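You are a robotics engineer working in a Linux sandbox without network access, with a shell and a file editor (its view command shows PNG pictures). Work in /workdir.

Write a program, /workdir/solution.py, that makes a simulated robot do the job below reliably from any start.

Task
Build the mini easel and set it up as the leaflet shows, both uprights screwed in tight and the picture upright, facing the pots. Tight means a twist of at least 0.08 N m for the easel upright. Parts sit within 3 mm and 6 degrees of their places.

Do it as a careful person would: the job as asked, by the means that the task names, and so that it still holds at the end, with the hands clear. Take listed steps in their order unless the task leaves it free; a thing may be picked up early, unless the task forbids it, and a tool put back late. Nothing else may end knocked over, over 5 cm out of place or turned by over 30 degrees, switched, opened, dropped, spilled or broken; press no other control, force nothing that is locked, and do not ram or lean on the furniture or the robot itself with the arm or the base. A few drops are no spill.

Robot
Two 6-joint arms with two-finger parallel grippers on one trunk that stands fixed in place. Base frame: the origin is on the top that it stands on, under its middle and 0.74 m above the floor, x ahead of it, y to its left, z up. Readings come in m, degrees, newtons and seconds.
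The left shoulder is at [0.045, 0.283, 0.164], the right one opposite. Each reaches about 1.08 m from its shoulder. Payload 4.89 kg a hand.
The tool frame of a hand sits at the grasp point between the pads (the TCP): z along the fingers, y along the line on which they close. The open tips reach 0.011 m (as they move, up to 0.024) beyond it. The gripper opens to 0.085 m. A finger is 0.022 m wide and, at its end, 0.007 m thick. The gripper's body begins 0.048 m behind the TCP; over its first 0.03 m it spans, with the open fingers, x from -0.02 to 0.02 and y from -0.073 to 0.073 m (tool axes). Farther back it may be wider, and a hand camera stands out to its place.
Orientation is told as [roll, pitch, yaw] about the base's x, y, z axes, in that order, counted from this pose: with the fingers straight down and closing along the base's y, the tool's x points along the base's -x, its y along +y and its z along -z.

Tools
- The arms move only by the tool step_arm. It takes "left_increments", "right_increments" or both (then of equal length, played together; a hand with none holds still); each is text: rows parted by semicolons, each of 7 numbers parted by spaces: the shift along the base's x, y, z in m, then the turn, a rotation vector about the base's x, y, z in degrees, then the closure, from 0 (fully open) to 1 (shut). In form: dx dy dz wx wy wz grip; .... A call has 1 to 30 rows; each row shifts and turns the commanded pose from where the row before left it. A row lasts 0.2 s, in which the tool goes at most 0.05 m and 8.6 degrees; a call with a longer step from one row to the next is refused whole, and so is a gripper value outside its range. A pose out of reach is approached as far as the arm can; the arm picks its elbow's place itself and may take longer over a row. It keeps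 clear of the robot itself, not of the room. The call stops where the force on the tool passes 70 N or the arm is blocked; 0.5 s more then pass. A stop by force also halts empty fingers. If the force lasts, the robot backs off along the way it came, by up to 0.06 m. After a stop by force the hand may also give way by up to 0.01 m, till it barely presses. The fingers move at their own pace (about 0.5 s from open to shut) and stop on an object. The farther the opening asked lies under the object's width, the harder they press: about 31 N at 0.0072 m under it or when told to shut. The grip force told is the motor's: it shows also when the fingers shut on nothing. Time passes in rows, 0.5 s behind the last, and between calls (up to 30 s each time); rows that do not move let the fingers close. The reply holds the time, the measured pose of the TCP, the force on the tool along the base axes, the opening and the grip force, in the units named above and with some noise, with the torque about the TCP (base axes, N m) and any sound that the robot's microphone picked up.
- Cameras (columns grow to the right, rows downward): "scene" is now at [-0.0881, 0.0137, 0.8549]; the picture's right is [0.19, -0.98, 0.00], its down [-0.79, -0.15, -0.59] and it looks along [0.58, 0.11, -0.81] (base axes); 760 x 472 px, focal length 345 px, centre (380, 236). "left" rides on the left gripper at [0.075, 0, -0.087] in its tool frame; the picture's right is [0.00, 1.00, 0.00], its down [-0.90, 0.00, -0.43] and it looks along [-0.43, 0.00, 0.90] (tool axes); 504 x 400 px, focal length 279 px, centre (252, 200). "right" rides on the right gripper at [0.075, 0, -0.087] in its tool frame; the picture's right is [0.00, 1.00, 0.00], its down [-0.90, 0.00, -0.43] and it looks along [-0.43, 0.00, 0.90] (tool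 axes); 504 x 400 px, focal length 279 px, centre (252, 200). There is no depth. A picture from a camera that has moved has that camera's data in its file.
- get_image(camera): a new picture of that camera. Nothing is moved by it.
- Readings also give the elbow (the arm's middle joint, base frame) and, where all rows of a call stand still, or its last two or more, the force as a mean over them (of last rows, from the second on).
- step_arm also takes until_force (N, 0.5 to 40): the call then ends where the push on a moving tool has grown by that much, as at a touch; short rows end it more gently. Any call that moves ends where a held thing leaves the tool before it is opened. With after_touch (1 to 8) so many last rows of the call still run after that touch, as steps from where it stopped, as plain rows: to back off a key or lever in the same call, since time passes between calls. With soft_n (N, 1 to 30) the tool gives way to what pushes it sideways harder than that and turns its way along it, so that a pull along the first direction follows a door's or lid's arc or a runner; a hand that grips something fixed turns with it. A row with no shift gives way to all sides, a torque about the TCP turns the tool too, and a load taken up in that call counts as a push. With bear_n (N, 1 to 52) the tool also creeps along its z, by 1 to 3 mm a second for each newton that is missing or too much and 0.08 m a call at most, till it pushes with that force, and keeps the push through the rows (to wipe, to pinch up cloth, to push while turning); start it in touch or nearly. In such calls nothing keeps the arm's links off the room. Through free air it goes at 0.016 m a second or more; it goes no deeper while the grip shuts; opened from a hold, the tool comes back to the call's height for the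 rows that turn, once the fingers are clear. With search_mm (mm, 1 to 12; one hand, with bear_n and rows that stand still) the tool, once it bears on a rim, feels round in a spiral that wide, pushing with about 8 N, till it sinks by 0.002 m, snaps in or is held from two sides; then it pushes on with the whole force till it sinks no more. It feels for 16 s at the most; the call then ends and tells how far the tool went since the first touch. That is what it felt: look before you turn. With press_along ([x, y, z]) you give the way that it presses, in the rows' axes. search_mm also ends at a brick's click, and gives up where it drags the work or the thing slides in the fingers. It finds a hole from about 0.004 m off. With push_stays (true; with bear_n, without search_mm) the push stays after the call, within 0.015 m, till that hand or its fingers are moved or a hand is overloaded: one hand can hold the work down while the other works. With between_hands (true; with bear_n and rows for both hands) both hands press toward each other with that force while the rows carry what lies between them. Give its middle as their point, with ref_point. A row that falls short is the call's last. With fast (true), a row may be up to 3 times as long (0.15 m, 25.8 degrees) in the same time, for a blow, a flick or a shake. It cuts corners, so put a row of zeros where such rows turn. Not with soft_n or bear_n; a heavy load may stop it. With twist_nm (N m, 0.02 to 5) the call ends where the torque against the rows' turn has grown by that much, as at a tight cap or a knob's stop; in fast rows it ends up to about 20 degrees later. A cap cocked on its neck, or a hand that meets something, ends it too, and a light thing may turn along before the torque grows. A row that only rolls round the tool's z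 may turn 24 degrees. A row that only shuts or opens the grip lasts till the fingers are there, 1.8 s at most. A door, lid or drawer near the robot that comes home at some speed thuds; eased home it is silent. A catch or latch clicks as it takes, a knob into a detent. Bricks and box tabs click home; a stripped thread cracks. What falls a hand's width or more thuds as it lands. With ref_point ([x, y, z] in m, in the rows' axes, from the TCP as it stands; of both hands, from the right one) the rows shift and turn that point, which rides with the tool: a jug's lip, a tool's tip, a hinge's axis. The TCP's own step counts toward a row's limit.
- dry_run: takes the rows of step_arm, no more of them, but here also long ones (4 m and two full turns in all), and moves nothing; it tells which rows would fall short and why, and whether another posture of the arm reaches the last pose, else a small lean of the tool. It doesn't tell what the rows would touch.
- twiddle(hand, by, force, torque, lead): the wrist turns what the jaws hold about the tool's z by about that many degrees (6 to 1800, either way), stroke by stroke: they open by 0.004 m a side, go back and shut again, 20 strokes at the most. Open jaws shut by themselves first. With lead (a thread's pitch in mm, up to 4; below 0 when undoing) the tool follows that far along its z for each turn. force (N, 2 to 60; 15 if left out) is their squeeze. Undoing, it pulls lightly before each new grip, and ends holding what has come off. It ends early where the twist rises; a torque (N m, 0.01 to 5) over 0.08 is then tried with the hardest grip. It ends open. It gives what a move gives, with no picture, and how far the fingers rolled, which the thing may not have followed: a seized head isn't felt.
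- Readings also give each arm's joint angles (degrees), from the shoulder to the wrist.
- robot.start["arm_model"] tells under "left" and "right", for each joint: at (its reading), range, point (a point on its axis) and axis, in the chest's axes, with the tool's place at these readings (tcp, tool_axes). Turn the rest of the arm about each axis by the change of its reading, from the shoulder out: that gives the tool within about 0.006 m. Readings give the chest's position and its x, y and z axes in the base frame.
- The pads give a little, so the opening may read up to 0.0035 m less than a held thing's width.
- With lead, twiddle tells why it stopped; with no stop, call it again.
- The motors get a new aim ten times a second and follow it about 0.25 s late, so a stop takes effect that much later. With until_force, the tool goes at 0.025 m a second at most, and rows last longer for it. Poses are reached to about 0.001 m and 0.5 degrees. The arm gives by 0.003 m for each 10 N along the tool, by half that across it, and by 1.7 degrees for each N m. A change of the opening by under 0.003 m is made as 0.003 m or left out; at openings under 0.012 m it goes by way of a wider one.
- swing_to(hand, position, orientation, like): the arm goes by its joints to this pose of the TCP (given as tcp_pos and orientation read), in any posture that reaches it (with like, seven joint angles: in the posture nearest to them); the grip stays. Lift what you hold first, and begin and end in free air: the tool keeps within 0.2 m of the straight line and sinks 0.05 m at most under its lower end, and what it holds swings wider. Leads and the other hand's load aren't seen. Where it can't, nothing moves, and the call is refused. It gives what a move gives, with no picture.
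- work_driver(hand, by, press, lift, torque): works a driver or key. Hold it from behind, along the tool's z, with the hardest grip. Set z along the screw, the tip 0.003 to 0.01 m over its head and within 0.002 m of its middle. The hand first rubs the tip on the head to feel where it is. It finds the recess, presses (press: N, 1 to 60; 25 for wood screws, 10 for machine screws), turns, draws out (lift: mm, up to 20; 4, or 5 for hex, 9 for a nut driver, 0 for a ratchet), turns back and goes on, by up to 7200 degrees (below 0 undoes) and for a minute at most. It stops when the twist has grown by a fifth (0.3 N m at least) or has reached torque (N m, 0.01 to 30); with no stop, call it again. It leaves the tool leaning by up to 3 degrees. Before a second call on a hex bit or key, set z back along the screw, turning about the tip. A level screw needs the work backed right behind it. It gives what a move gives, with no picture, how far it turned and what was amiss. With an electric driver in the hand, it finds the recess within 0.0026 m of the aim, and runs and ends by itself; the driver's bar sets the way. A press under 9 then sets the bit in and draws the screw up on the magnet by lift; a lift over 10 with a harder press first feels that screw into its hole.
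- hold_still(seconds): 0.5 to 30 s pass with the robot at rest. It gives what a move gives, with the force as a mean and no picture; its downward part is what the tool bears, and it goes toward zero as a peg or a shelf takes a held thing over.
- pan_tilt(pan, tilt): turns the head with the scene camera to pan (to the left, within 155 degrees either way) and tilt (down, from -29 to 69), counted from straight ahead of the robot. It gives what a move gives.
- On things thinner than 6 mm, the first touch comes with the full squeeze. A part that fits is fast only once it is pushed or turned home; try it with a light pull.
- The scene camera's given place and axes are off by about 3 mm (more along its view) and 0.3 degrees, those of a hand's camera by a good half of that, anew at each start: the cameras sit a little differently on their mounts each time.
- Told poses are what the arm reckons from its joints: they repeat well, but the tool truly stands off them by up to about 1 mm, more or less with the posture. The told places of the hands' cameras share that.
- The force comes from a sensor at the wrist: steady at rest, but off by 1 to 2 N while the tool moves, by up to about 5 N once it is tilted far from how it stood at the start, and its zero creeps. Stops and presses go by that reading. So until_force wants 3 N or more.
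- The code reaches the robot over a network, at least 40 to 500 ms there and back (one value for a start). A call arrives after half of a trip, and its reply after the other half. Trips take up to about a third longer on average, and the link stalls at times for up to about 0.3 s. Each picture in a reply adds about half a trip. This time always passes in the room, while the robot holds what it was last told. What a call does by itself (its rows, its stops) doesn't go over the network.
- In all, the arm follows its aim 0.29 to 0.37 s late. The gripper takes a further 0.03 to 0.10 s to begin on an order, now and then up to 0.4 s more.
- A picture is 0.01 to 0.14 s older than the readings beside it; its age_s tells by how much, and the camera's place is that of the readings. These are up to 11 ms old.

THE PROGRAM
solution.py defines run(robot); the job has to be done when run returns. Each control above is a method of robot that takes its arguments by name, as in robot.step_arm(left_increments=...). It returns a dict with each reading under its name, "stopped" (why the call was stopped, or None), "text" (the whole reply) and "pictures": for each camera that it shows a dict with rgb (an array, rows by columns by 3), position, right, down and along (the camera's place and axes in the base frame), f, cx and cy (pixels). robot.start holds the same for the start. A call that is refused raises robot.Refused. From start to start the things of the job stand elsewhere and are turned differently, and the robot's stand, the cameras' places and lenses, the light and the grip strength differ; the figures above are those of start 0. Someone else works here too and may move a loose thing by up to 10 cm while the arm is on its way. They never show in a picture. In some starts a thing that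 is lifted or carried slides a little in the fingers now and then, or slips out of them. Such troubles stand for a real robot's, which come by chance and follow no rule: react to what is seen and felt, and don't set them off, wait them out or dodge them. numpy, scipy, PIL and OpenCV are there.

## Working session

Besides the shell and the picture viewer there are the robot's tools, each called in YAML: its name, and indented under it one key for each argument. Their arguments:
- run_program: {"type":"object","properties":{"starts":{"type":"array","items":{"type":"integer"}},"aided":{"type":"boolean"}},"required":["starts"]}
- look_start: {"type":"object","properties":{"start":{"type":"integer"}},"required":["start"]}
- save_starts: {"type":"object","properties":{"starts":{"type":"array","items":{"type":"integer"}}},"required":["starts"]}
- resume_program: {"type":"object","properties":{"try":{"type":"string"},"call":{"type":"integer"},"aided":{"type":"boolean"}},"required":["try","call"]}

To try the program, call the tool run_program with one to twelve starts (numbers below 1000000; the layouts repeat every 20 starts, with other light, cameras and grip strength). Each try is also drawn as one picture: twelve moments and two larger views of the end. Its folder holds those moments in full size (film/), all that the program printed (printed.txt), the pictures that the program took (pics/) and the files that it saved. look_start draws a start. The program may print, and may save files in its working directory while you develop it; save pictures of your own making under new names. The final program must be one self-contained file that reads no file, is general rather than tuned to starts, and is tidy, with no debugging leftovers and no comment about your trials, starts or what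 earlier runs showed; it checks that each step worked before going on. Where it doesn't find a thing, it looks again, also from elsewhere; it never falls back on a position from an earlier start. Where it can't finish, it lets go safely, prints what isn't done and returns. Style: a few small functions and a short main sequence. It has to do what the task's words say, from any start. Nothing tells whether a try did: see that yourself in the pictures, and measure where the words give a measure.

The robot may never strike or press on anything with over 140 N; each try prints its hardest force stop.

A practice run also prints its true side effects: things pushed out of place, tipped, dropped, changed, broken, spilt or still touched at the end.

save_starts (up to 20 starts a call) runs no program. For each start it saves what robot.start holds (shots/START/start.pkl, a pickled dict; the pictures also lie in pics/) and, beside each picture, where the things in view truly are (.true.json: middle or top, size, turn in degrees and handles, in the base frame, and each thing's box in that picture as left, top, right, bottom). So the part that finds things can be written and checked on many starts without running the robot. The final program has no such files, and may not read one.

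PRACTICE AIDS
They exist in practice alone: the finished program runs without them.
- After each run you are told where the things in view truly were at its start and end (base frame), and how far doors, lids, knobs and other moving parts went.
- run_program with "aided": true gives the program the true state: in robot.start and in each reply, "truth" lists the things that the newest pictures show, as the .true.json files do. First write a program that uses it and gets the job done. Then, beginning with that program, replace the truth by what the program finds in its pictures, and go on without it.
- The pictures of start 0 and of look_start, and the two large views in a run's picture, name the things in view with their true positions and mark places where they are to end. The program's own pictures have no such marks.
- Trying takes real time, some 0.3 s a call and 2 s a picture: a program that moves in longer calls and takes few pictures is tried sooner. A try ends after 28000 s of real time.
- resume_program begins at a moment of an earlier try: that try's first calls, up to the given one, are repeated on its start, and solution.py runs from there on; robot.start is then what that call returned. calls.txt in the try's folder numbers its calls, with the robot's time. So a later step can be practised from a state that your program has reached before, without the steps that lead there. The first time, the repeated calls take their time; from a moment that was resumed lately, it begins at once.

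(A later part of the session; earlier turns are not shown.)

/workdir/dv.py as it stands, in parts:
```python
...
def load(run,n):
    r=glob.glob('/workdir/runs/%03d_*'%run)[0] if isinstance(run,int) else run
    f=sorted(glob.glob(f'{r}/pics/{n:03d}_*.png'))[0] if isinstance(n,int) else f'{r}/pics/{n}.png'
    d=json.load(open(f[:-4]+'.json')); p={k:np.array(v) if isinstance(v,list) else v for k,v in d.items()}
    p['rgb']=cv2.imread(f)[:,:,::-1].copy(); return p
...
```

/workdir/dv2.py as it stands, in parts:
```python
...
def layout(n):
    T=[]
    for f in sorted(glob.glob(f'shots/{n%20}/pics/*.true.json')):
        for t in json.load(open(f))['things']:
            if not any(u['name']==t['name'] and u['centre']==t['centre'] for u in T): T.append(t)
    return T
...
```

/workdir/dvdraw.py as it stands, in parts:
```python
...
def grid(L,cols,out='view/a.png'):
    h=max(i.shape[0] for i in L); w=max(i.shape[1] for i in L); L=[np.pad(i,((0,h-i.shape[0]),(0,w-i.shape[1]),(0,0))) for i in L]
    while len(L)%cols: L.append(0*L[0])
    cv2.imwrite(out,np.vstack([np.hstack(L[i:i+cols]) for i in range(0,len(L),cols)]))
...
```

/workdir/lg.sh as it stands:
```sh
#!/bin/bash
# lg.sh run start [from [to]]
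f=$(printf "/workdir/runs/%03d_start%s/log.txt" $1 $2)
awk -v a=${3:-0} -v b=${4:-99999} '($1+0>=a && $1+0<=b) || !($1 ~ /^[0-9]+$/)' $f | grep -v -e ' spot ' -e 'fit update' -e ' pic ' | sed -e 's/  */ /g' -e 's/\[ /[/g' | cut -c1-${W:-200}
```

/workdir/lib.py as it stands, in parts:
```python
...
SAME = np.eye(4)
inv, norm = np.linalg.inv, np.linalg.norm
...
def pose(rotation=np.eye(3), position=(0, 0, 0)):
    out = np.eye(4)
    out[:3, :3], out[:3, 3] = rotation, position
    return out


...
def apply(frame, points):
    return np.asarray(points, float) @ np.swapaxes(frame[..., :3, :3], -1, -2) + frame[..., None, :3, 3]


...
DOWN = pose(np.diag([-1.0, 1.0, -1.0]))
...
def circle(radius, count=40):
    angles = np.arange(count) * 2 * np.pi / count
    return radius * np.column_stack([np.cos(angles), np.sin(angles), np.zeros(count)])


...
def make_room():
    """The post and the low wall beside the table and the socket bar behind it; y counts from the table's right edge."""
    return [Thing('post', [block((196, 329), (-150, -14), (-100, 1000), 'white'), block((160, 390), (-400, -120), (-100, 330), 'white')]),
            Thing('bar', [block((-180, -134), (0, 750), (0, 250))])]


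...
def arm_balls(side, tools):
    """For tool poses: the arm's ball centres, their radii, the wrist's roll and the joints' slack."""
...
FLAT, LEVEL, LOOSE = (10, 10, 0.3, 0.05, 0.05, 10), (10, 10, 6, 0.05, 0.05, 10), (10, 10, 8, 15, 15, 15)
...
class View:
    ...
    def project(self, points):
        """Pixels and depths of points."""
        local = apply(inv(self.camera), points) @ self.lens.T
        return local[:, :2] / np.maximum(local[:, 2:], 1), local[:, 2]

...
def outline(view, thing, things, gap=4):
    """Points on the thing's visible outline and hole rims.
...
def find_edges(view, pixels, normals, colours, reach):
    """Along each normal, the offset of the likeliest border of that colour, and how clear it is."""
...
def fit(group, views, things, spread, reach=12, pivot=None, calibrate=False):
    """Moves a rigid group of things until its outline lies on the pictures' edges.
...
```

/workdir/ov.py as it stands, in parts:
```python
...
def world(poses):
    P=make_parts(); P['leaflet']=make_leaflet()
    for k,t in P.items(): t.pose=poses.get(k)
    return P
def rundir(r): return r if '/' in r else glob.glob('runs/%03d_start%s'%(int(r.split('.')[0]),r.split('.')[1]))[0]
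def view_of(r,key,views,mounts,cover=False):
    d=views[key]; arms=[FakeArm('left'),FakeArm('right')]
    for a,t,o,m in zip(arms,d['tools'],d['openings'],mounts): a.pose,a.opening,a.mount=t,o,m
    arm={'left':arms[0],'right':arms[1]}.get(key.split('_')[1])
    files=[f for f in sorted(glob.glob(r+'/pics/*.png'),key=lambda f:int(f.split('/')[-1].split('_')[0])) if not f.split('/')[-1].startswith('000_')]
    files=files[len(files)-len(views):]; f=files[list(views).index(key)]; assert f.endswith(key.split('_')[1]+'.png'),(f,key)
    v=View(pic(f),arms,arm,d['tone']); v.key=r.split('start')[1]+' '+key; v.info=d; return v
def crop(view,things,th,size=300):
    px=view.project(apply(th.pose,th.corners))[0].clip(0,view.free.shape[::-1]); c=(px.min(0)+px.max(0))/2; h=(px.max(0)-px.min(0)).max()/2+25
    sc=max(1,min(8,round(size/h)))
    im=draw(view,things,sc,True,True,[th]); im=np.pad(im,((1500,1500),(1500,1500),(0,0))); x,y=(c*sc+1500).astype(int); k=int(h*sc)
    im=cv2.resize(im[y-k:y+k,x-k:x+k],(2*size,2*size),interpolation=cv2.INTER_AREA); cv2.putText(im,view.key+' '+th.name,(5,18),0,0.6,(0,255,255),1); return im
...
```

```bash
cd /workdir && python3 ov.py 20.30:213 20.38:9 20.22:405
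```

```text
(no output)
```

View /workdir/view/a.png

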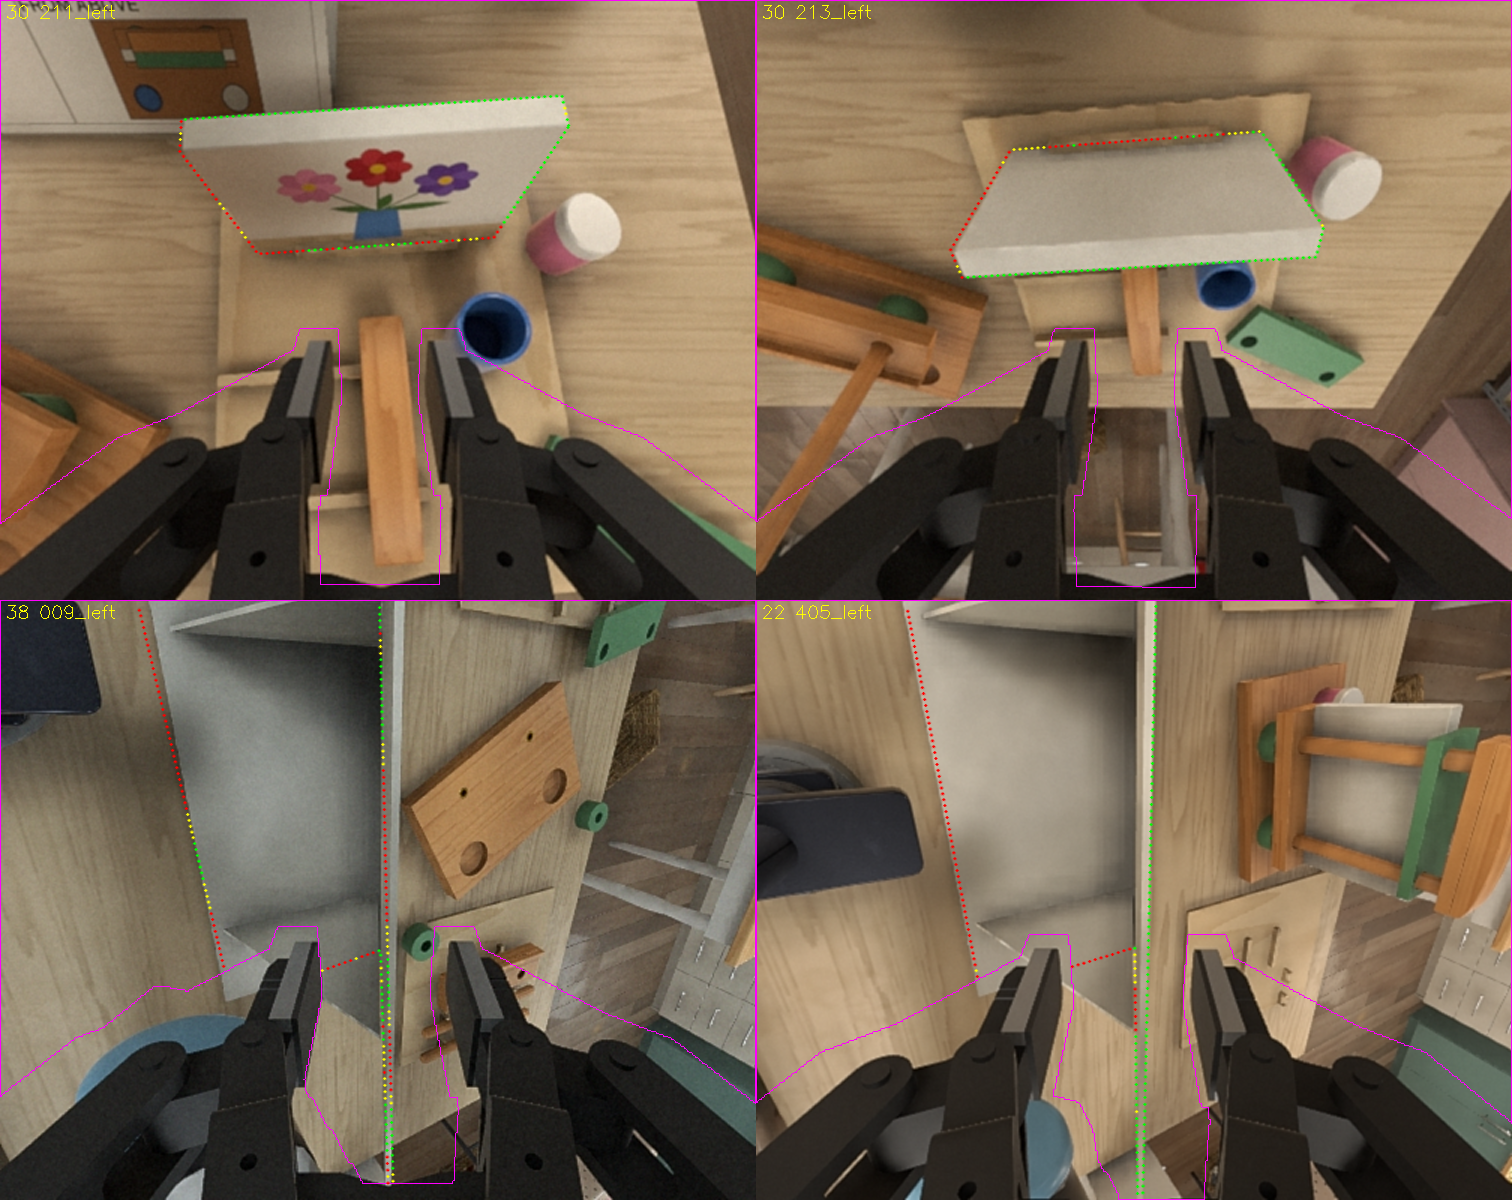

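```bash
cd /workdir && python3 - <<'E'
from dv2 import *
for t in layout(0): print({k:v for k,v in t.items() if k not in ('box',)})
E
```

```text
{'name': 'easel base', 'centre': [0.508, 0.068, 0.013], 'size': [0.24, 0.15, 0.026], 'yaw': -1.0, 'tilt': 0, 'foot_top_z': [0.0, 0.026]}
{'name': 'spacer collar', 'centre': [0.568, -0.069, 0.018], 'size': [0.044, 0.044, 0.024], 'yaw': 71.0, 'tilt': 19, 'foot_top_z': [-0.002, 0.038]}
{'name': 'spacer collar', 'centre': [0.506, -0.41, 0.012], 'size': [0.044, 0.044, 0.024], 'yaw': 162.0, 'tilt': 0, 'foot_top_z': [0.0, 0.024]}
{'name': 'canvas ledge', 'centre': [0.506, -0.183, 0.035], 'size': [0.18, 0.054, 0.031], 'yaw': 177.0, 'tilt': 0, 'foot_top_z': [0.019, 0.05]}
{'name': 'posy study canvas', 'centre': [0.432, 0.369, 0.074], 'size': [0.18, 0.017, 0.13], 'yaw': 96.0, 'tilt': 0, 'foot_top_z': [0.009, 0.139]}
{'name': 'canvas clamp', 'centre': [0.606, 0.249, 0.015], 'size': [0.144, 0.051, 0.02], 'yaw': -1.0, 'tilt': 8, 'foot_top_z': [-0.005, 0.035]}
{'name': 'arched crest rail', 'centre': [0.574, 0.381, 0.037], 'size': [0.144, 0.028, 0.032], 'yaw': -174.0, 'tilt': 0, 'foot_top_z': [0.021, 0.053]}
{'name': 'rinsing beaker', 'centre': [0.51, 0.458, 0.037], 'size': [0.044, 0.044, 0.055], 'yaw': 96.0, 'tilt': 0, 'foot_top_z': [0.009, 0.064]}
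{'name': 'paint tub', 'centre': [0.319, 0.494, 0.023], 'size': [0.046, 0.046, 0.046], 'yaw': -36.0, 'tilt': 0, 'foot_top_z': [0.0, 0.047]}
{'name': 'easel upright', 'centre': [0.5, -0.297, 0.025], 'size': [0.016, 0.016, 0.229], 'yaw': 87.0, 'tilt': 90, 'foot_top_z': [0.016, 0.034]}
{'name': 'easel upright', 'centre': [0.503, -0.249, 0.025], 'size': [0.016, 0.016, 0.229], 'yaw': 87.0, 'tilt': 90, 'foot_top_z': [0.016, 0.034]}
{'name': 'mini easel leaflet', 'centre': [0.202, 0.144, 0.133], 'size': [0.42, 0.193, 0.265], 'yaw': 96.0, 'tilt': 0, 'foot_top_z': [0.0, 0.265]}
{'name': 'upright rest board', 'centre': [0.505, -0.196, 0.013], 'size': [0.24, 0.28, 0.025], 'yaw': 87.0, 'tilt': 0, 'foot_top_z': [0.0, 0.025]}
{'name': 'canvas rest board', 'centre': [0.539, 0.381, 0.013], 'size': [0.24, 0.28, 0.025], 'yaw': 96.0, 'tilt': 0, 'foot_top_z': [0.0, 0.025]}
```

```bash
cd /workdir && cat > shape.py <<'E'
"""fit shape parameters: mean signed edge offset (mm, outward +) per model edge"""
from ov import *
import collections
def offsets(name,whos,starts,key,make=None,run=20):
    acc=collections.defaultdict(list); sup=[]
    for s in starts:
        r=rundir('%d.%d'%(run,s)); ev,views=pickle.load(open(r+'/events.pkl','rb'))
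        es={e['n']:e for e in ev if e['name']==name and e['who'] in whos and not any('scene' in k for k in e['views'])}
        for e in list(es.values())[:3]:
            P=world(e['poses']); 
            if make: t=make(); t.pose=P[name].pose; P[name]=t
            T=[t for t in P.values() if t.pose is not None]; V=[view_of(r,k,views,e['mounts']) for k in e['views']]
            for reach in (5,2): q=fit([P[name]],V,T,FLAT if name=='leaflet' else LEVEL,reach)[0]
            sup.append(q)
            for v in V:
                o=outline(v,P[name],T)
                if not o: continue
                px,d=v.project(o[0]); off,cl=find_edges(v,px,o[1],o[2],6)
                for p,a,c,dd in zip(apply(inv(P[name].pose),o[0]),off,cl,d):
                    if c>0.08: acc[key(p)].append(a*dd/v.lens[0,0])
    print('support',np.round(sup,2))
    for k in sorted(acc):
        if len(acc[k])>25: print(k,len(acc[k]),np.percentile(acc[k],[25,50,75]).round(1))
if __name__=='__main__':
    sg=lambda v,h:'+' if v>h else '-' if v<-h else '0'
    offsets('canvas',('refined','close_in'),(20,21,22,23,25,26,27,28,29,30,33,38),lambda p:sg(p[0],89.5)+sg(p[1],8.2)+sg(p[2]-65,64.5))
E
python3 shape.py
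```

```text
support [0.78 1.   0.82 0.99 0.81 1.   0.79 1.   0.81 0.99 0.77 0.99 0.76 1.   0.74 1.   0.65 0.75 1.   0.65 0.65 0.7  0.92 1.   0.72 1.  ]
++0 275 [-0.5 -0.3 -0.2]
+-0 323 [-0.5 -0.4 -0.1]
+0+ 227 [-0.1  0.1  0.2]
-+0 284 [-1.5 -0.9 -0.4]
--0 255 [-1.4 -0.8 -0.4]
-0+ 217 [-0.8 -0.2  0.1]
0++ 1643 [-0.1 -0.   0.1]
0+- 620 [-5.6 -4.9 -1.2]
0-+ 1592 [-0.1 -0.   0.1]
0-- 313 [-0.8 -0.1  0.7]
```

```bash
cd /workdir && cat > t7.py <<'E'
from ov import *
L=[]
for s,n in ((22,None),(38,None)):
    r=rundir('20.%d'%s); ev,views=pickle.load(open(r+'/events.pkl','rb'))
    e=[e for e in ev if e['name']=='leaflet' and e['who']=='update' and len(e['views'])==3][0]
    P=world(e['poses'])
    for k in e['views']:
        v=view_of(r,k,views,e['mounts']); L.append(crop(v,list(P.values()),P['leaflet'],270))
grid(L,3)
E
python3 t7.py
```

```text
(no output)
```

View /workdir/view/a.png

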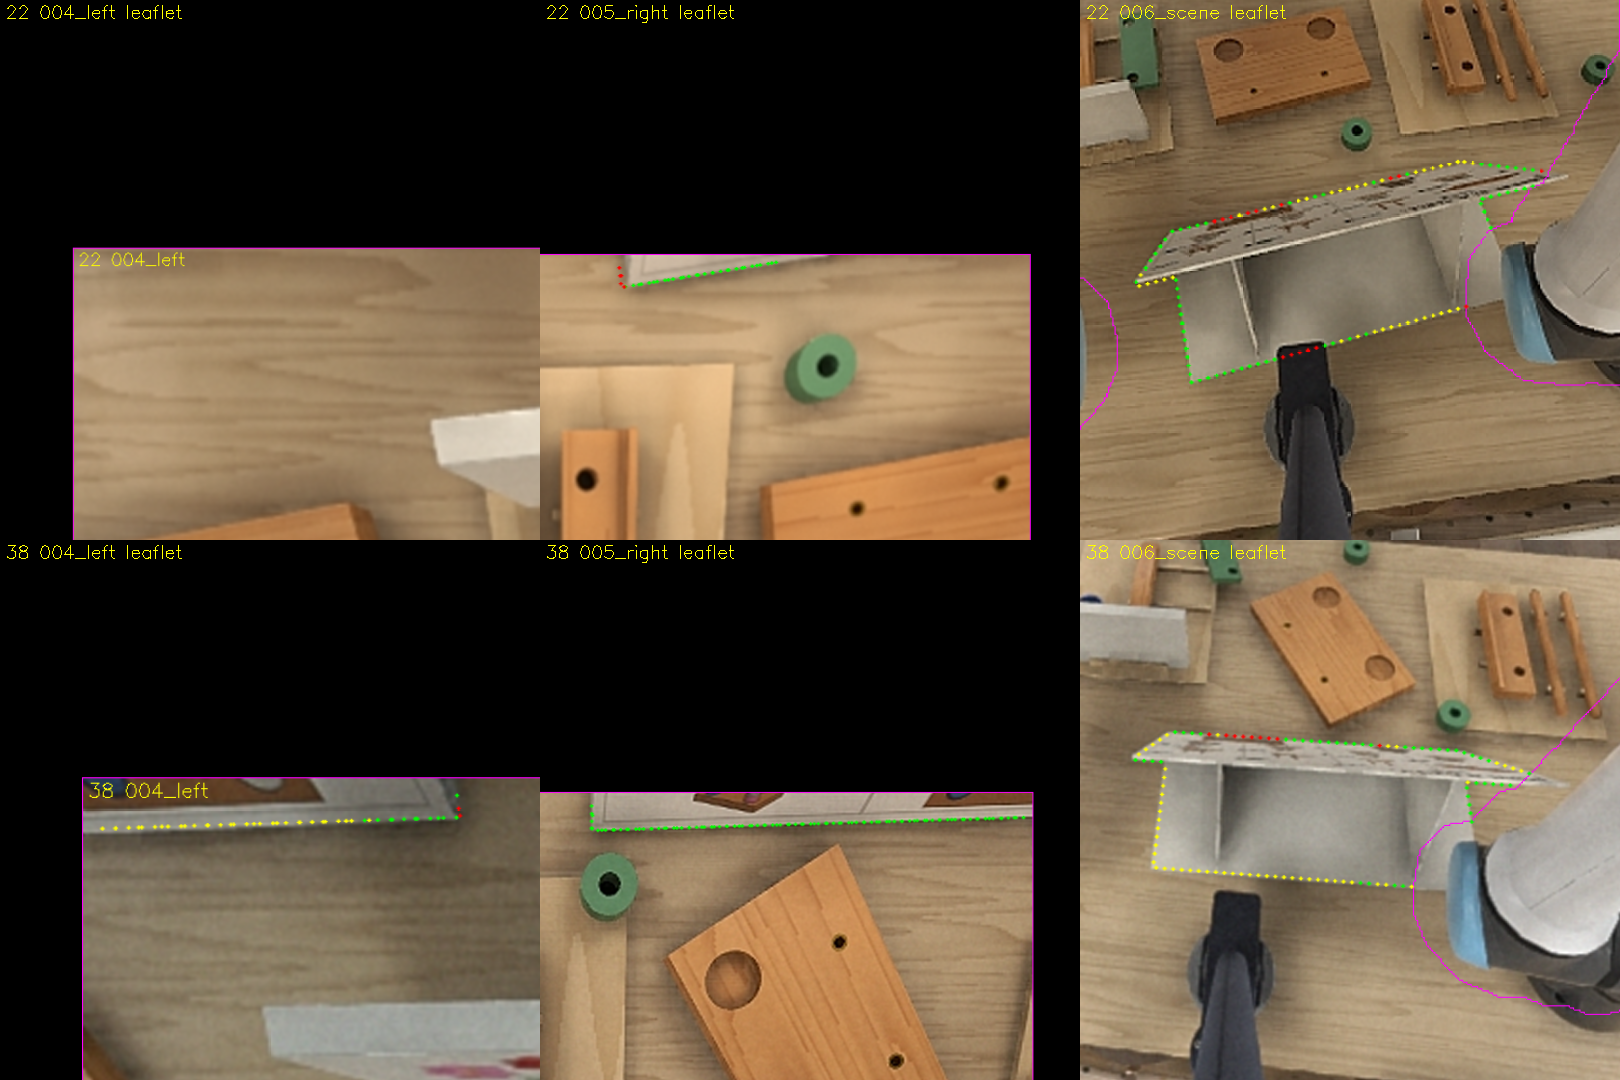

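```bash
cd /workdir && W=190 ./lg.sh 20 26 426 | tail -14; echo; W=190 ./lg.sh 20 26 66 90 | grep -v "fit measure" | head -30; grep -n TROUBLE runs/020_start26/log.txt
```

```text
426 1008.5 fit confirm tub ['426_left'] 0.97 0.00 (479.3 26.6 14.9) y90.3 l0.2 moved [-0.2 -0.6 -0.9 0.1 -0.2 -0. ] err [0.2 -0.5 -0.9] 
427 1011.8 step l park<slide_leaflet 12 [541.3 330.9 378.9] [-0.2 12.1 0.4] F [0.4 0. -1.1] op 58.8 
429 1016.4 step l slide_leaflet 16 [115.7 0.6 315.1] [30.1 0.3 -90. ] F [0.4 1.1 1.2] op 40.0 
430 1016.4 fit close_in leaflet ['430_left'] 0.79 0.00 (198.4 -1.4 0.0) y90.3 l0.0 moved [-5.5 -2.5 0. -0. 0. 0.1] err [0.4 -2.4 -1.6] 
430 1016.4 fit close_in leaflet ['430_left'] 0.76 0.00 (198.3 -4.3 0.1) y90.2 l0.0 moved [-0.1 -2.9 0. -0. 0. -0.1] err [0.4 -5.3 -1.6] 
431 1017.9 step l line<close_in<slide_leaflet<build 3 [119. -5.1 301.5] [30.4 -0.4 -90. ] F [-0.2 0.5 1. ] op 40.0 
432 1021.2 step l close_in<slide_leaflet<build 10 {'until_force': 6} [140.6 -5.4 264.1] [30. 0.3 -89.5] F [-0.4 0.8 1. ] op 40.0 
433 1022.4 step l fingers<take<close_in<slide_leafle 1 [140.7 -5.4 264.4] [30. 0.4 -89.6] F [1.2 1.1 2.7] op 3.2 
434 1025.2 step l line<slide_leaflet<build 10 [123.2 -77.9 264.5] [29.9 0.1 -86.1] F [0.6 1.8 1. ] op 2.7 
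435 1026.3 step l fingers<release<slide_leaflet<buil 1 [123.1 -77.9 264.5] [29.9 0.1 -86.1] F [0. 1.2 1.1] op 38.8 
436 1028.4 step l line<slide_leaflet<build 7 [93.2 -79.5 316.3] [29.9 0. -86.1] F [0.3 0.8 0.8] op 38.8 
437 1033.5 step l park<slide_leaflet 22 [541.6 330.2 379. ] [-0.2 12. -0.2] F [0.3 0. -0.7] op 38.8 

 66 151.2 step r fingers<take<close_in<fetch 1 [461.3 -441.8 42.9] [-0.2 0.3 -0.5] F [0.3 -0.4 0.1] op 15.6 
 67 153.2 step r line<fetch<build 7 [460.7 -441.5 113.2] [-0.2 0.3 -0.5] F [0.5 0. -0.8] op 15.6 
 68 157.2 step r hand_over 16 [579.8 -80.1 369.4] [-0.2 44.8 -90. ] F [-0.5 0.1 0.8] op 15.6 
 70 160.1 step l hand_over 10 [577.7 47.4 471.3] [-44. -10.7 -10.6] F [-0.8 -0.7 0. ] op 36.0 
 71 160.1 fit close_in upright 1 ['071_left'] 1.00 0.00 (579.7 -146.6 279.4) y90.1 l45.3 moved [0.8 -0.9 0.9 -0. -0. 0. ] err [-0.3 1.8 2. ] 
 71 160.1 fit close_in upright 1 ['071_left'] 1.00 0.00 (579.9 -146.9 279.3) y90.1 l45.3 moved [0.2 -0.3 -0.1 -0. -0. 0. ] err [-0.1 1.5 1.9] 
 72 161.5 step l line<close_in<hand_over 3 [580.2 34.6 459.3] [-44.5 -10.6 -10.4] F [-1.1 -0.3 0.2] op 36.0 
 73 164.8 step l close_in<hand_over<build 10 {'until_force': 6} [579.8 4.9 429.6] [-44. -10.6 -11. ] F [-1.2 -1. 0.2] op 36.0 
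 74 165.9 step l fingers<take<close_in<hand_over 1 [579.8 5. 429.6] [-44. -10.6 -11. ] F [-1.4 -0.6 0.6] op 15.9 
 75 166.9 step r fingers<release<hand_over 1 [579.7 -80.1 369.3] [-0.2 44.8 -90. ] F [-0.9 0.2 1.3] op 39.2 
 76 168.8 step r line<hand_over<build 6 [580.3 -129.6 418.6] [-0.2 44.8 -90. ] F [-0.6 0.5 0.8] op 39.2 
 77 172.6 step r park<aim 15 [541.3 -330.1 378.8] [0.5 12. 0.2] F [0.4 -0.5 -0.2] op 39.2 
 78 176.5 step l aim<screw_in 16 [322.9 -25.2 296.3] [0.1 0.4 76.6] F [0.2 -0.4 0.3] op 15.9 
 80 178.4 step l aim<screw_in 5 [401.2 -104.4 263.6] [0.1 0.4 76.5] F [0. -0.5 0.3] op 15.9 
 82 181.0 step l line<settle<touch<find_socket<scre 8 [411.8 -102.5 254.9] [0.1 0.4 76.5] F [-0.1 -0.5 0.2] op 15.9 
 83 182.5 step l line<settle<touch<find_socket<scre 4 [411.9 -104.1 251. ] [0.1 -0.1 77. ] F [0.1 -0.4 0.7] op 15.9 
 84 184.2 step l line<touch<find_socket<screw_in 9 {'until_force': 4} [412. -104. 249.] [0. 0.3 76.5] F [0. -0.6 1.2] op 15.9 STOP stopped in row 6 (left hand): the force on the tool changed
 85 185.7 step l touch<find_socket<screw_in 4 {'bear_n': 4} [412. -104. 248.9] [0.1 0.3 76.5] F [-0.3 -0.3 3.3] op 15.9 
 86 187.0 step l line<find_socket<screw_in 3 [411.8 -103.8 256.5] [0. 0.4 76.5] F [0. -0.5 -0.2] op 15.9 
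 87 188.5 step l line<settle<touch<find_socket<scre 4 [401.7 -103.7 258.3] [0. 0.4 76.5] F [0. -0.6 -0.4] op 15.9 
 88 189.9 step l line<settle<touch<find_socket<scre 4 [401.7 -103.7 255.4] [0.6 0.4 77. ] F [0. -0.8 0.9] op 15.9 
 89 191.4 step l line<settle<touch<find_socket<scre 4 [401.5 -103.4 251.4] [0.1 -0.1 76.5] F [0.6 0. 0.8] op 15.9 
 90 192.9 step l line<touch<find_socket<screw_in 10 {'until_force': 4} [401.5 -103.9 248.9] [0.1 0.1 76.5] F [0.2 -1.2 0.8] op 15.9 STOP stopped in row 5 (left hand): the force on the tool c
126: 29   64.0 TROUBLE the leaflet has moved
302:170  310.6 TROUBLE the upright 1 does not find its socket
652:398  959.3 TROUBLE the left arm did not get there (None)
```

```bash
cd /workdir && grep -B6 -A3 "TROUBLE" runs/020_start29/log.txt | grep -v -e ' pic ' -e 'fit update' | sed -e 's/  */ /g' -e 's/\[ /[/g' | cut -c1-230
```

```text
101 388.8 fit confirm upright 2 ['101_left'] 1.00 0.00 (523.4 -74.8 25.7) y-87.9 l0.3 moved [-0.5 -1.2 0.6 0.3 0.2 0. ] err [-0.2 -0.3 -0.8] 
102 394.4 step l park<look 12 [541. 329.7 379.4] [-0.2 12. 0.3] F [0.3 0. 0.4] op 30.3 
103 397.6 step r look<measure 12 [675.1 -495.9 56.5] [-0.2 40.1 -0.2] F [0.6 0.4 1. ] op 39.6 
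105 401.6 step r look<measure 10 [611.5 -481.5 110.5] [-0.1 -15. 0.2] F [0.1 -0.9 -0.4] op 39.6 the right forearm leant on something, up to 69 N | hardest press of base, trunk or arm so far: 69 N | stops so far: 1 | STOP stopped i
105 401.6 TROUBLE the right arm did not get there (stopped in row 10 (right hand): the arm was blocked (forearm on something outside); the commanded pose is now the measured one)
106 404.3 step r park<survey 10 [540.9 -330.3 378.7] [0. 11.8 0.1] F [0.4 -0.4 0.7] op 39.6 hardest press of base, trunk or arm so far: 69 N | stops so far: 1
--
144 503.1 step r fingers<take<close_in<fetch 1 [643.5 -106.2 27.4] [0.6 55. -30.6] F [0.7 0.9 3.7] op 40.8 hardest press of base, trunk or arm so far: 69 N | stops so far: 1
145 505.2 step r line<fetch<build 7 [643.2 -105.9 96.9] [0.5 55. -30.7] F [1. 1.1 0.1] op 40.8 hardest press of base, trunk or arm so far: 69 N | stops so far: 1
146 508.1 step r aim<build_in 10 [535.4 -248.1 325. ] [0.4 55. -12.7] F [0.7 1.1 0.5] op 40.8 hardest press of base, trunk or arm so far: 69 N | stops so far: 1
147 508.1 fit measure_hold collar 2 ['147_right'] 0.37 0.33 (523.6 -245.5 296.5) y17.0 l0.1 moved [-0.1 0.2 -1. 0. 0.1 -0. ] err [-0.3 -0.5 -1.5] 
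147 508.1 fit measure_hold collar 2 ['147_right'] 0.53 0.40 (523.4 -244.9 295.4) y16.9 l0.2 moved [-0.2 0.6 -1.2 0. 0.1 -0. ] err [-0.5 0.1 -2.6] 
147 508.1 TROUBLE the collar 2 has moved in the fingers
148 510.7 step r park<survey 8 [540.9 -329.8 378.5] [-0.1 12.1 0.1] F [0.5 -0.1 -0.1] op 40.8 hardest press of base, trunk or arm so far: 69 N | stops so far: 1
--
204 637.8 step l look<measure 8 [387.9 290.7 248.3] [0.3 -15. 0. ] F [-0.2 0.6 1.4] op 30.3 hardest press of base, trunk or arm so far: 69 N | stops so far: 1
206 640.8 step l look<measure 10 [541.3 290.8 192.9] [-0.2 40.1 -0.2] F [0.5 0.8 -1. ] op 30.3 hardest press of base, trunk or arm so far: 69 N | stops so far: 1
207 640.8 refine canvas ['205_left', '207_left'] 0.64 1.64 (406.9 288.2 8.5) y89.7 l0.0 mark 1.00 err [-0.1 -1.8 -0.5]
207 640.8 refine canvas ['205_left', '207_left'] 0.64 1.64 (406.9 288.2 8.5) y89.7 l0.0 mark 1.00 err [-0.1 -1.8 -0.5]
207 640.8 TROUBLE the canvas is not where it was
208 643.5 step l park<survey 7 [540.4 329.6 379.7] [0.1 11.9 0. ] F [0.5 0. 0.1] op 30.3 hardest press of base, trunk or arm so far: 69 N | stops so far: 1
```

```bash
cd /workdir && grep -m1 "^105" runs/020_start29/log.txt; sed -n 100,108p runs/020_start29/calls.txt | cut -c1-900; cat > t7.py <<'E'
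from ov import *
for s in (20,21,22,23,25,26,27,28,29,30,33,38):
    ev,views=pickle.load(open(rundir('20.%d'%s)+'/events.pkl','rb')); print(s,ev[-1]['poses']['post'][1,3],end='; ')
T=pose(Rotation.from_euler('xyz',[0,-15,0],degrees=True).as_matrix(),(611.5,-481.5,110.5))@DOWN
c,r,roll,sl=arm_balls(-1,T[None]); print(); print(np.c_[c[0],r].round()[18:40])
E
python3 t7.py
```

```text
105  401.6 step r look<measure 10  [ 611.5 -481.5  110.5] [ -0.1 -15.    0.2] F [ 0.1 -0.9 -0.4] op 39.6 the right forearm leant on something, up to 69 N | hardest press of base, trunk or arm so far: 69 N | stops so far: 1 | STOP stopped in row 10 (right hand): the arm was blocked (forearm
100 388.8 s step_arm
101 388.9 s get_image
102 394.4 s step_arm
103 397.6 s step_arm
104 397.7 s get_image
105 401.6 s step_arm
106 404.3 s step_arm
107 404.4 s get_image
108 404.6 s get_image
20 -500.0; 21 -647.5; 22 -602.5; 23 -645.0; 25 -700.0; 26 -650.0; 27 -597.5; 28 -702.5; 29 -595.0; 30 -657.5; 33 -600.0; 38 -695.0; 
[[ 197. -312.  581.   66.]
 [ 178. -357.  581.   66.]
 [ 159. -401.  581.   66.]
 [ 140. -446.  581.   66.]
 [ 140. -446.  581.   48.]
 [ 170. -459.  552.   48.]
 [ 200. -472.  523.   48.]
 [ 230. -484.  494.   48.]
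 [ 260. -497.  465.   48.]
 [ 290. -510.  436.   48.]
 [ 320. -522.  407.   48.]
 [ 350. -535.  378.   48.]
 [ 380. -548.  349.   48.]
 [ 410. -561.  320.   48.]
 [ 402. -579.  320.   50.]
 [ 421. -534.  320.   50.]
 [ 440. -489.  320.   50.]
 [ 459. -444.  320.   50.]
 [ 442. -436.  316.   50.]
 [ 477. -451.  325.   50.]
 [ 513. -466.  335.   50.]
 [ 549. -482.  344.   50.]]
```

```bash
cd /workdir && ls runs/020_start29/film; cat > t7.py <<'E'
from ov import *
L=[]
for s in (29,20,25,33):
    r=rundir('20.%d'%s); ev,views=pickle.load(open(r+'/events.pkl','rb'))
    v=view_of(r,'001_scene',views,[SAME,SAME]); im=cv2.resize(v.rgb[:,:,::-1].astype(np.uint8),None,fx=2,fy=2)
    post=make_room()[0]; T=ev[-1]['poses']['post']
    for x,y in product((196,329),(-14,-150)):
        p=v.project(apply(T,[(x,y,z) for z in range(-100,700,50)]))[0]
        for q in p: cv2.circle(im,tuple((2*q).astype(int).tolist()),3,(0,0,255) if y==-14 else (255,0,0),-1)
    L.append(im[:,700:])
grid(L,2); cv2.imwrite('view/a.png',cv2.resize(cv2.imread('view/a.png'),None,fx=.7,fy=.7,interpolation=cv2.INTER_AREA))
E
python3 t7.py
```

```text
00_0s.png
01_17s.png
02_52s.png
03_80s.png
04_109s.png
05_218s.png
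06_262s.png
07_385s.png
08_488s.png
09_605s.png
10_715s.png
11_884s.png
```

View /workdir/view/a.png

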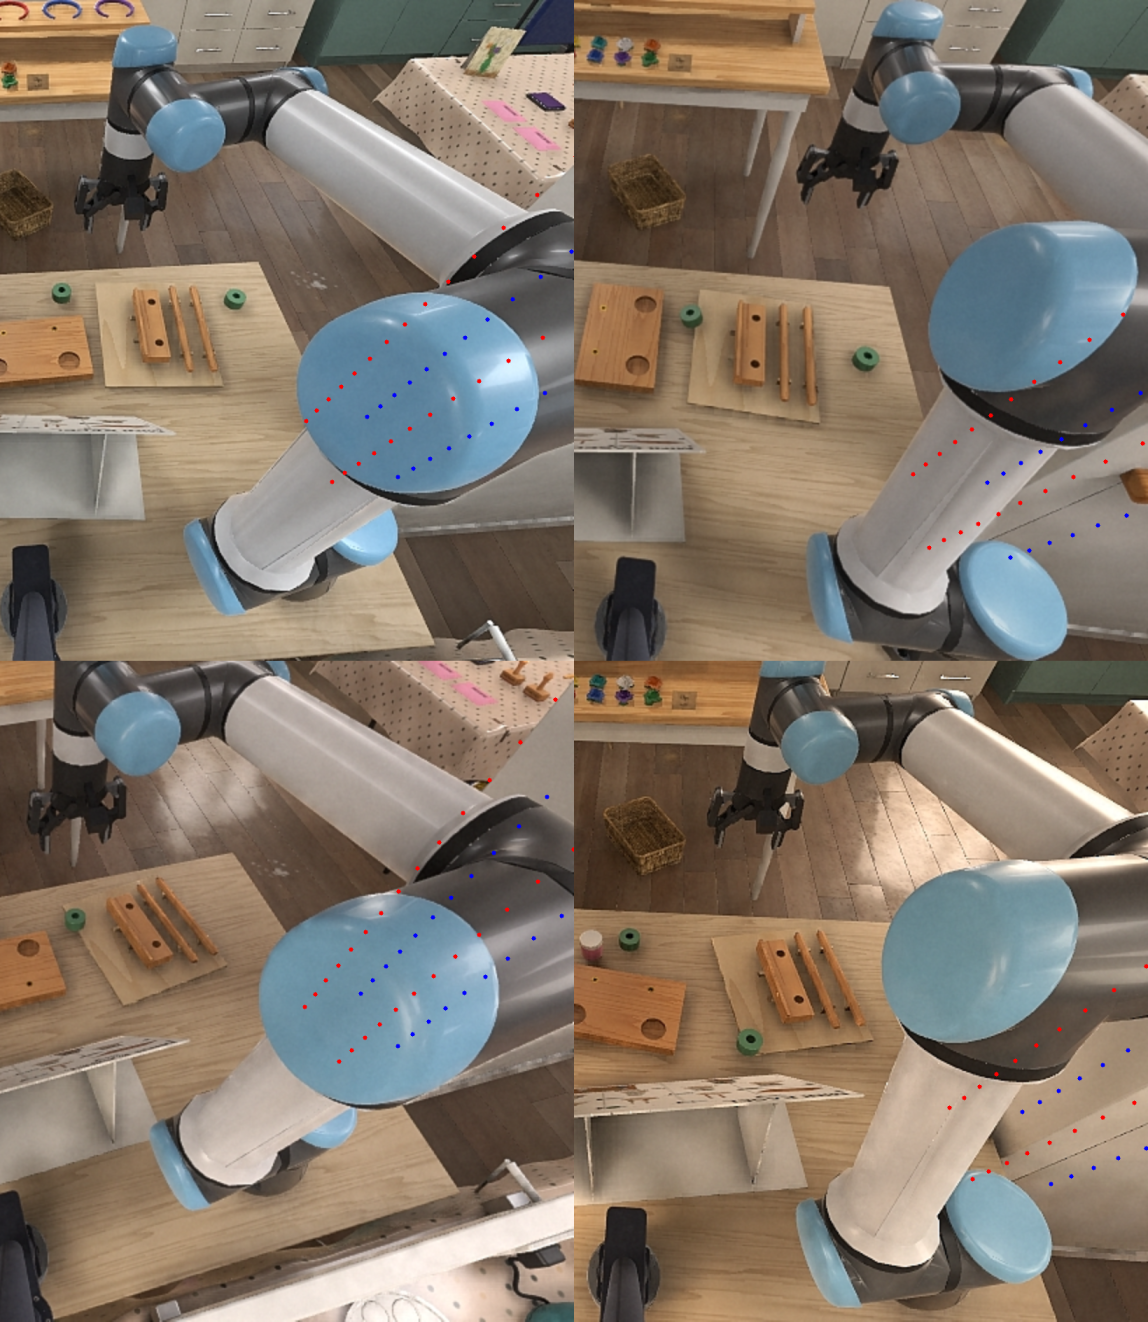

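```bash
cd /workdir && W=200 ./lg.sh 20 26 69 81 | grep "fit measure"; W=150 ./lg.sh 20 26 84 200 | grep -e "bear_n" -e TROUBLE -e "fit measure" | sed 's/touch<find_socket<screw_in//' | cut -c1-170; W=200 ./lg.sh 20 26 394 399; for s in 20 21 22 23 25 27 28 29 30 33 38; do echo $s $(grep "touch<find.*bear_n" runs/020_start$s/log.txt | sed -e 's/.*} \[[^]]* \([0-9.]*\) *\].*\[.*F.*/\1/' | tr '\n' ' '); done
```

```text
 69 157.2 fit measure_hold upright 1 ['069_right'] 0.96 0.00 (579.4 -146.6 279.2) y90.1 l45.7 moved [-1.6 -0.7 0.2 -0.2 0.2 -0.1] err [-0.9 2.3 1.3] 
 69 157.2 fit measure_hold upright 1 ['069_right'] 0.97 0.00 (578.9 -145.8 278.5) y90.1 l45.3 moved [-0.5 0.8 -0.7 0.4 0.1 -0.1] err [-1.1 2.6 1.1] 
 79 176.5 fit measure_hold upright 1 ['079_left'] 1.00 0.00 (322.7 -26.9 81.8) y-178.1 l0.1 moved [-0.6 -1.1 -0.9 0.1 0.1 -0. ] err [-0.4 -0.7 1.3] 
 79 176.5 fit measure_hold upright 1 ['079_left'] 1.00 0.00 (322.6 -26.9 81.7) y-178.1 l0.1 moved [-0.1 0. -0.1 0. 0. 0. ] err [-0.4 -0.7 1.2] 
 79 176.5 fit measure_easel base ['079_left'] 0.96 0.94 (444.6 -48.6 0.0) y91.9 l0.0 moved [1.3 -0.7 -0. -0. 0. 0.2] err [0.6 -0.6 0. ] 
 79 176.5 fit measure_easel base ['079_left'] 0.96 0.94 (444.6 -48.6 -0.0) y91.9 l0.0 moved [0. -0. -0. -0. 0. 0.] err [0.6 -0.6 -0. ] 
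 81 178.4 fit measure_hold upright 1 ['081_left'] 0.97 0.00 (400.9 -106.0 49.0) y-178.2 l0.1 moved [0. 0.1 0. 0. -0. -0. ] err [-0.1 -0.8 1.5] 
 81 178.4 fit measure_easel base ['079_left', '081_left'] 0.98 0.96 (444.6 -48.6 -0.0) y91.9 l0.0 moved [-0.1 -0. -0. 0. -0. -0. ] err [0.6 -0.6 -0. ] 
 81 178.4 fit measure_easel base ['079_left', '081_left'] 0.98 0.96 (444.6 -48.6 -0.0) y91.9 l0.0 moved [0. -0. -0. 0. -0. 0.] err [0.6 -0.6 -0. ] 
 85 185.7 step l  4 {'bear_n': 4} [412. -104. 248.9] [0.1 0.3 76.5] F [-0.3 -0.3 3.3] op 15.9 
 91 194.4 step l  4 {'bear_n': 4} [401.6 -103.9 248.9] [0.1 0. 76.5] F [0.1 -0.9 4.7] op 15.9 
 97 203.2 step l  4 {'bear_n': 4} [403.3 -103.7 248.7] [0.1 0.3 77. ] F [0.1 -1.1 4.3] op 15.9 
103 212.0 step l  4 {'bear_n': 4} [402.8 -102.5 249.1] [0.2 0.3 77.1] F [0.1 -0.7 4.9] op 15.9 
109 220.8 step l  4 {'bear_n': 4} [400.4 -103.6 248.9] [0.2 0.3 76.6] F [0.6 -0.3 3.2] op 15.9 
115 229.2 step l  4 {'bear_n': 4} [400.7 -104.4 248.8] [0.2 0.4 76.6] F [0.2 -0.7 4.2] op 15.9 
121 238.1 step l  4 {'bear_n': 4} [402.7 -105.1 248.7] [0.2 0.3 76.6] F [0. -0.4 3.5] op 15.9 
127 247.0 step l  4 {'bear_n': 4} [404.4 -103.6 248.9] [-0.3 0.3 76.6] F [0.3 -0.4 3.1] op 15.9 
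133 255.4 step l  4 {'bear_n': 4} [404.1 -102. 248.8] [-0.1 0.3 76.6] F [0.1 -0.4 3.4] op 15.9 
139 264.3 step l  4 {'bear_n': 4} [402. -101.1 248.8] [0.1 0.3 76.6] F [0.6 -0.3 3.5] op 15.9 
145 273.2 step l  4 {'bear_n': 4} [399.8 -101.6 248.8] [0.1 0.3 76.6] F [0. -0.5 3.3] op 15.9 
151 282.1 step l  4 {'bear_n': 4} [399.1 -104.2 248.8] [0.1 0.3 76.6] F [0.4 -0.4 3.6] op 15.9 
157 291.0 step l  4 {'bear_n': 4} [400. -106. 248.9] [0.5 0.7 76.6] F [0.2 -0.7 3.5] op 15.9 
163 299.9 step l  4 {'bear_n': 4} [401.5 -107.4 248.8] [0.5 0.2 76.6] F [0.3 -0.3 3.2] op 15.9 
169 308.7 step l  4 {'bear_n': 4} [403.9 -106. 248.9] [0. 0.2 76.6] F [0.1 -0.7 5.7] op 15.9 
170 310.6 TROUBLE the upright 1 does not find its socket
176 318.7 fit measure_hold upright 1 ['176_left'] 1.00 0.00 (323.6 -22.1 82.1) y-178.5 l1.3 moved [1.4 5. 0. 1.3 -0.3 -0. ] err [0.1 -0.5 1.6] 
176 318.7 fit measure_hold upright 1 ['176_left'] 1.00 0.00 (323.6 -22.0 82.1) y-178.5 l1.3 moved [0. 0.1 0. 0. 0. 0. ] err [0.2 -0.4 1.6] 
176 318.7 fit measure_easel base ['176_left'] 0.96 0.95 (445.0 -48.5 -0.1) y91.9 l0.0 moved [0.9 -0.7 -0. 0. 0. 0.6] err [1. -0.5 -0.1] 
176 318.7 fit measure_easel base ['176_left'] 0.95 0.95 (445.0 -48.5 -0.1) y91.9 l0.0 moved [0. -0. -0. 0. 0. 0.] err [1. -0.5 -0.1] 
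178 320.7 fit measure_hold upright 1 ['178_left'] 1.00 0.00 (402.1 -105.0 48.8) y-178.0 l0.1 moved [-0. -0.1 -0. -0. 0. -0. ] err [-0.1 -0.1 1.3] 
178 320.7 fit measure_easel base ['176_left', '178_left'] 0.95 0.96 (444.7 -48.5 -0.0) y91.9 l0.0 moved [-0.3 0. 0.1 -0. -0. -0.1] err [0.7 -0.5 -0. ]
178 320.7 fit measure_easel base ['176_left', '178_left'] 0.95 0.96 (444.6 -48.5 0.1) y91.9 l0.0 moved [-0. -0. 0.1 -0. -0. 0. ] err [0.6 -0.5 0.1] 
182 328.1 step l  4 {'bear_n': 4} [411.4 -103.2 248.9] [0. 1.6 76.7] F [0.3 -0.5 3.8] op 15.9 
188 337.4 step l  4 {'bear_n': 4} [401.3 -104. 247. ] [0.1 1.7 76.5] F [-0.1 -0.6 3.2] op 15.9 
189 344.1 step l screw_in<build 30 {'bear_n': 4} [401.5 -104.3 245.8] [1. -1.1 -163.7] F [-1.9 -0.9 4. ] op 15.9 
394 948.4 step l fingers<release<build_in 1 [483. -120. 62.7] [0. -29.2 -149.8] F [0.4 -0.3 -1.2] op 56.8 
395 950.1 step l line<build_in<build 5 [482.5 -121. 111.6] [-0.6 -29.3 -149. ] F [0.5 -0.3 -1.6] op 56.8 
396 952.0 step l look<confirm 5 [501.2 -111. 220.8] [0.1 -14.7 -150. ] F [0.4 -0.1 -0.9] op 56.8 
397 952.0 fit confirm beaker ['397_left'] 0.97 0.98 (479.5 -122.7 15.2) y90.4 l0.1 moved [-0.3 0.6 -0.4 0.1 -0. -0. ] err [-0.5 -0.7 -1.3] 
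398 959.3 step l look<measure 29 [232.3 308.3 210.9] [-0.1 -15.2 -120. ] F [0.6 0.2 -0.2] op 56.8 left hand out of reach, approached as far as the arm can: row 26 (row 26: the arm would meet the robot
398 959.3 TROUBLE the left arm did not get there (None)
399 963.8 step l park<survey 19 [542. 330.7 379.1] [-0.1 11.9 0.1] F [1.1 -0.1 -1. ] op 56.8 
20 248.2 246.6 248.4 246.3
21 248.6 246.8 247.9
22 247.7 246.3 248.2 246.4
23 246.9 245.2 246.9 245.1
25 251.7 249.8 249.1 247.4
27 247.1 245.4 247.9 246.3
28 248.5 246.8
29 248.7 247.6 245.8
30 248.8 248.9 248.8 248.8 247.3 248.9 247.2
33 248.2 246.1 248.3 246.5
38 248.7 246.9 248.5 246.8
```

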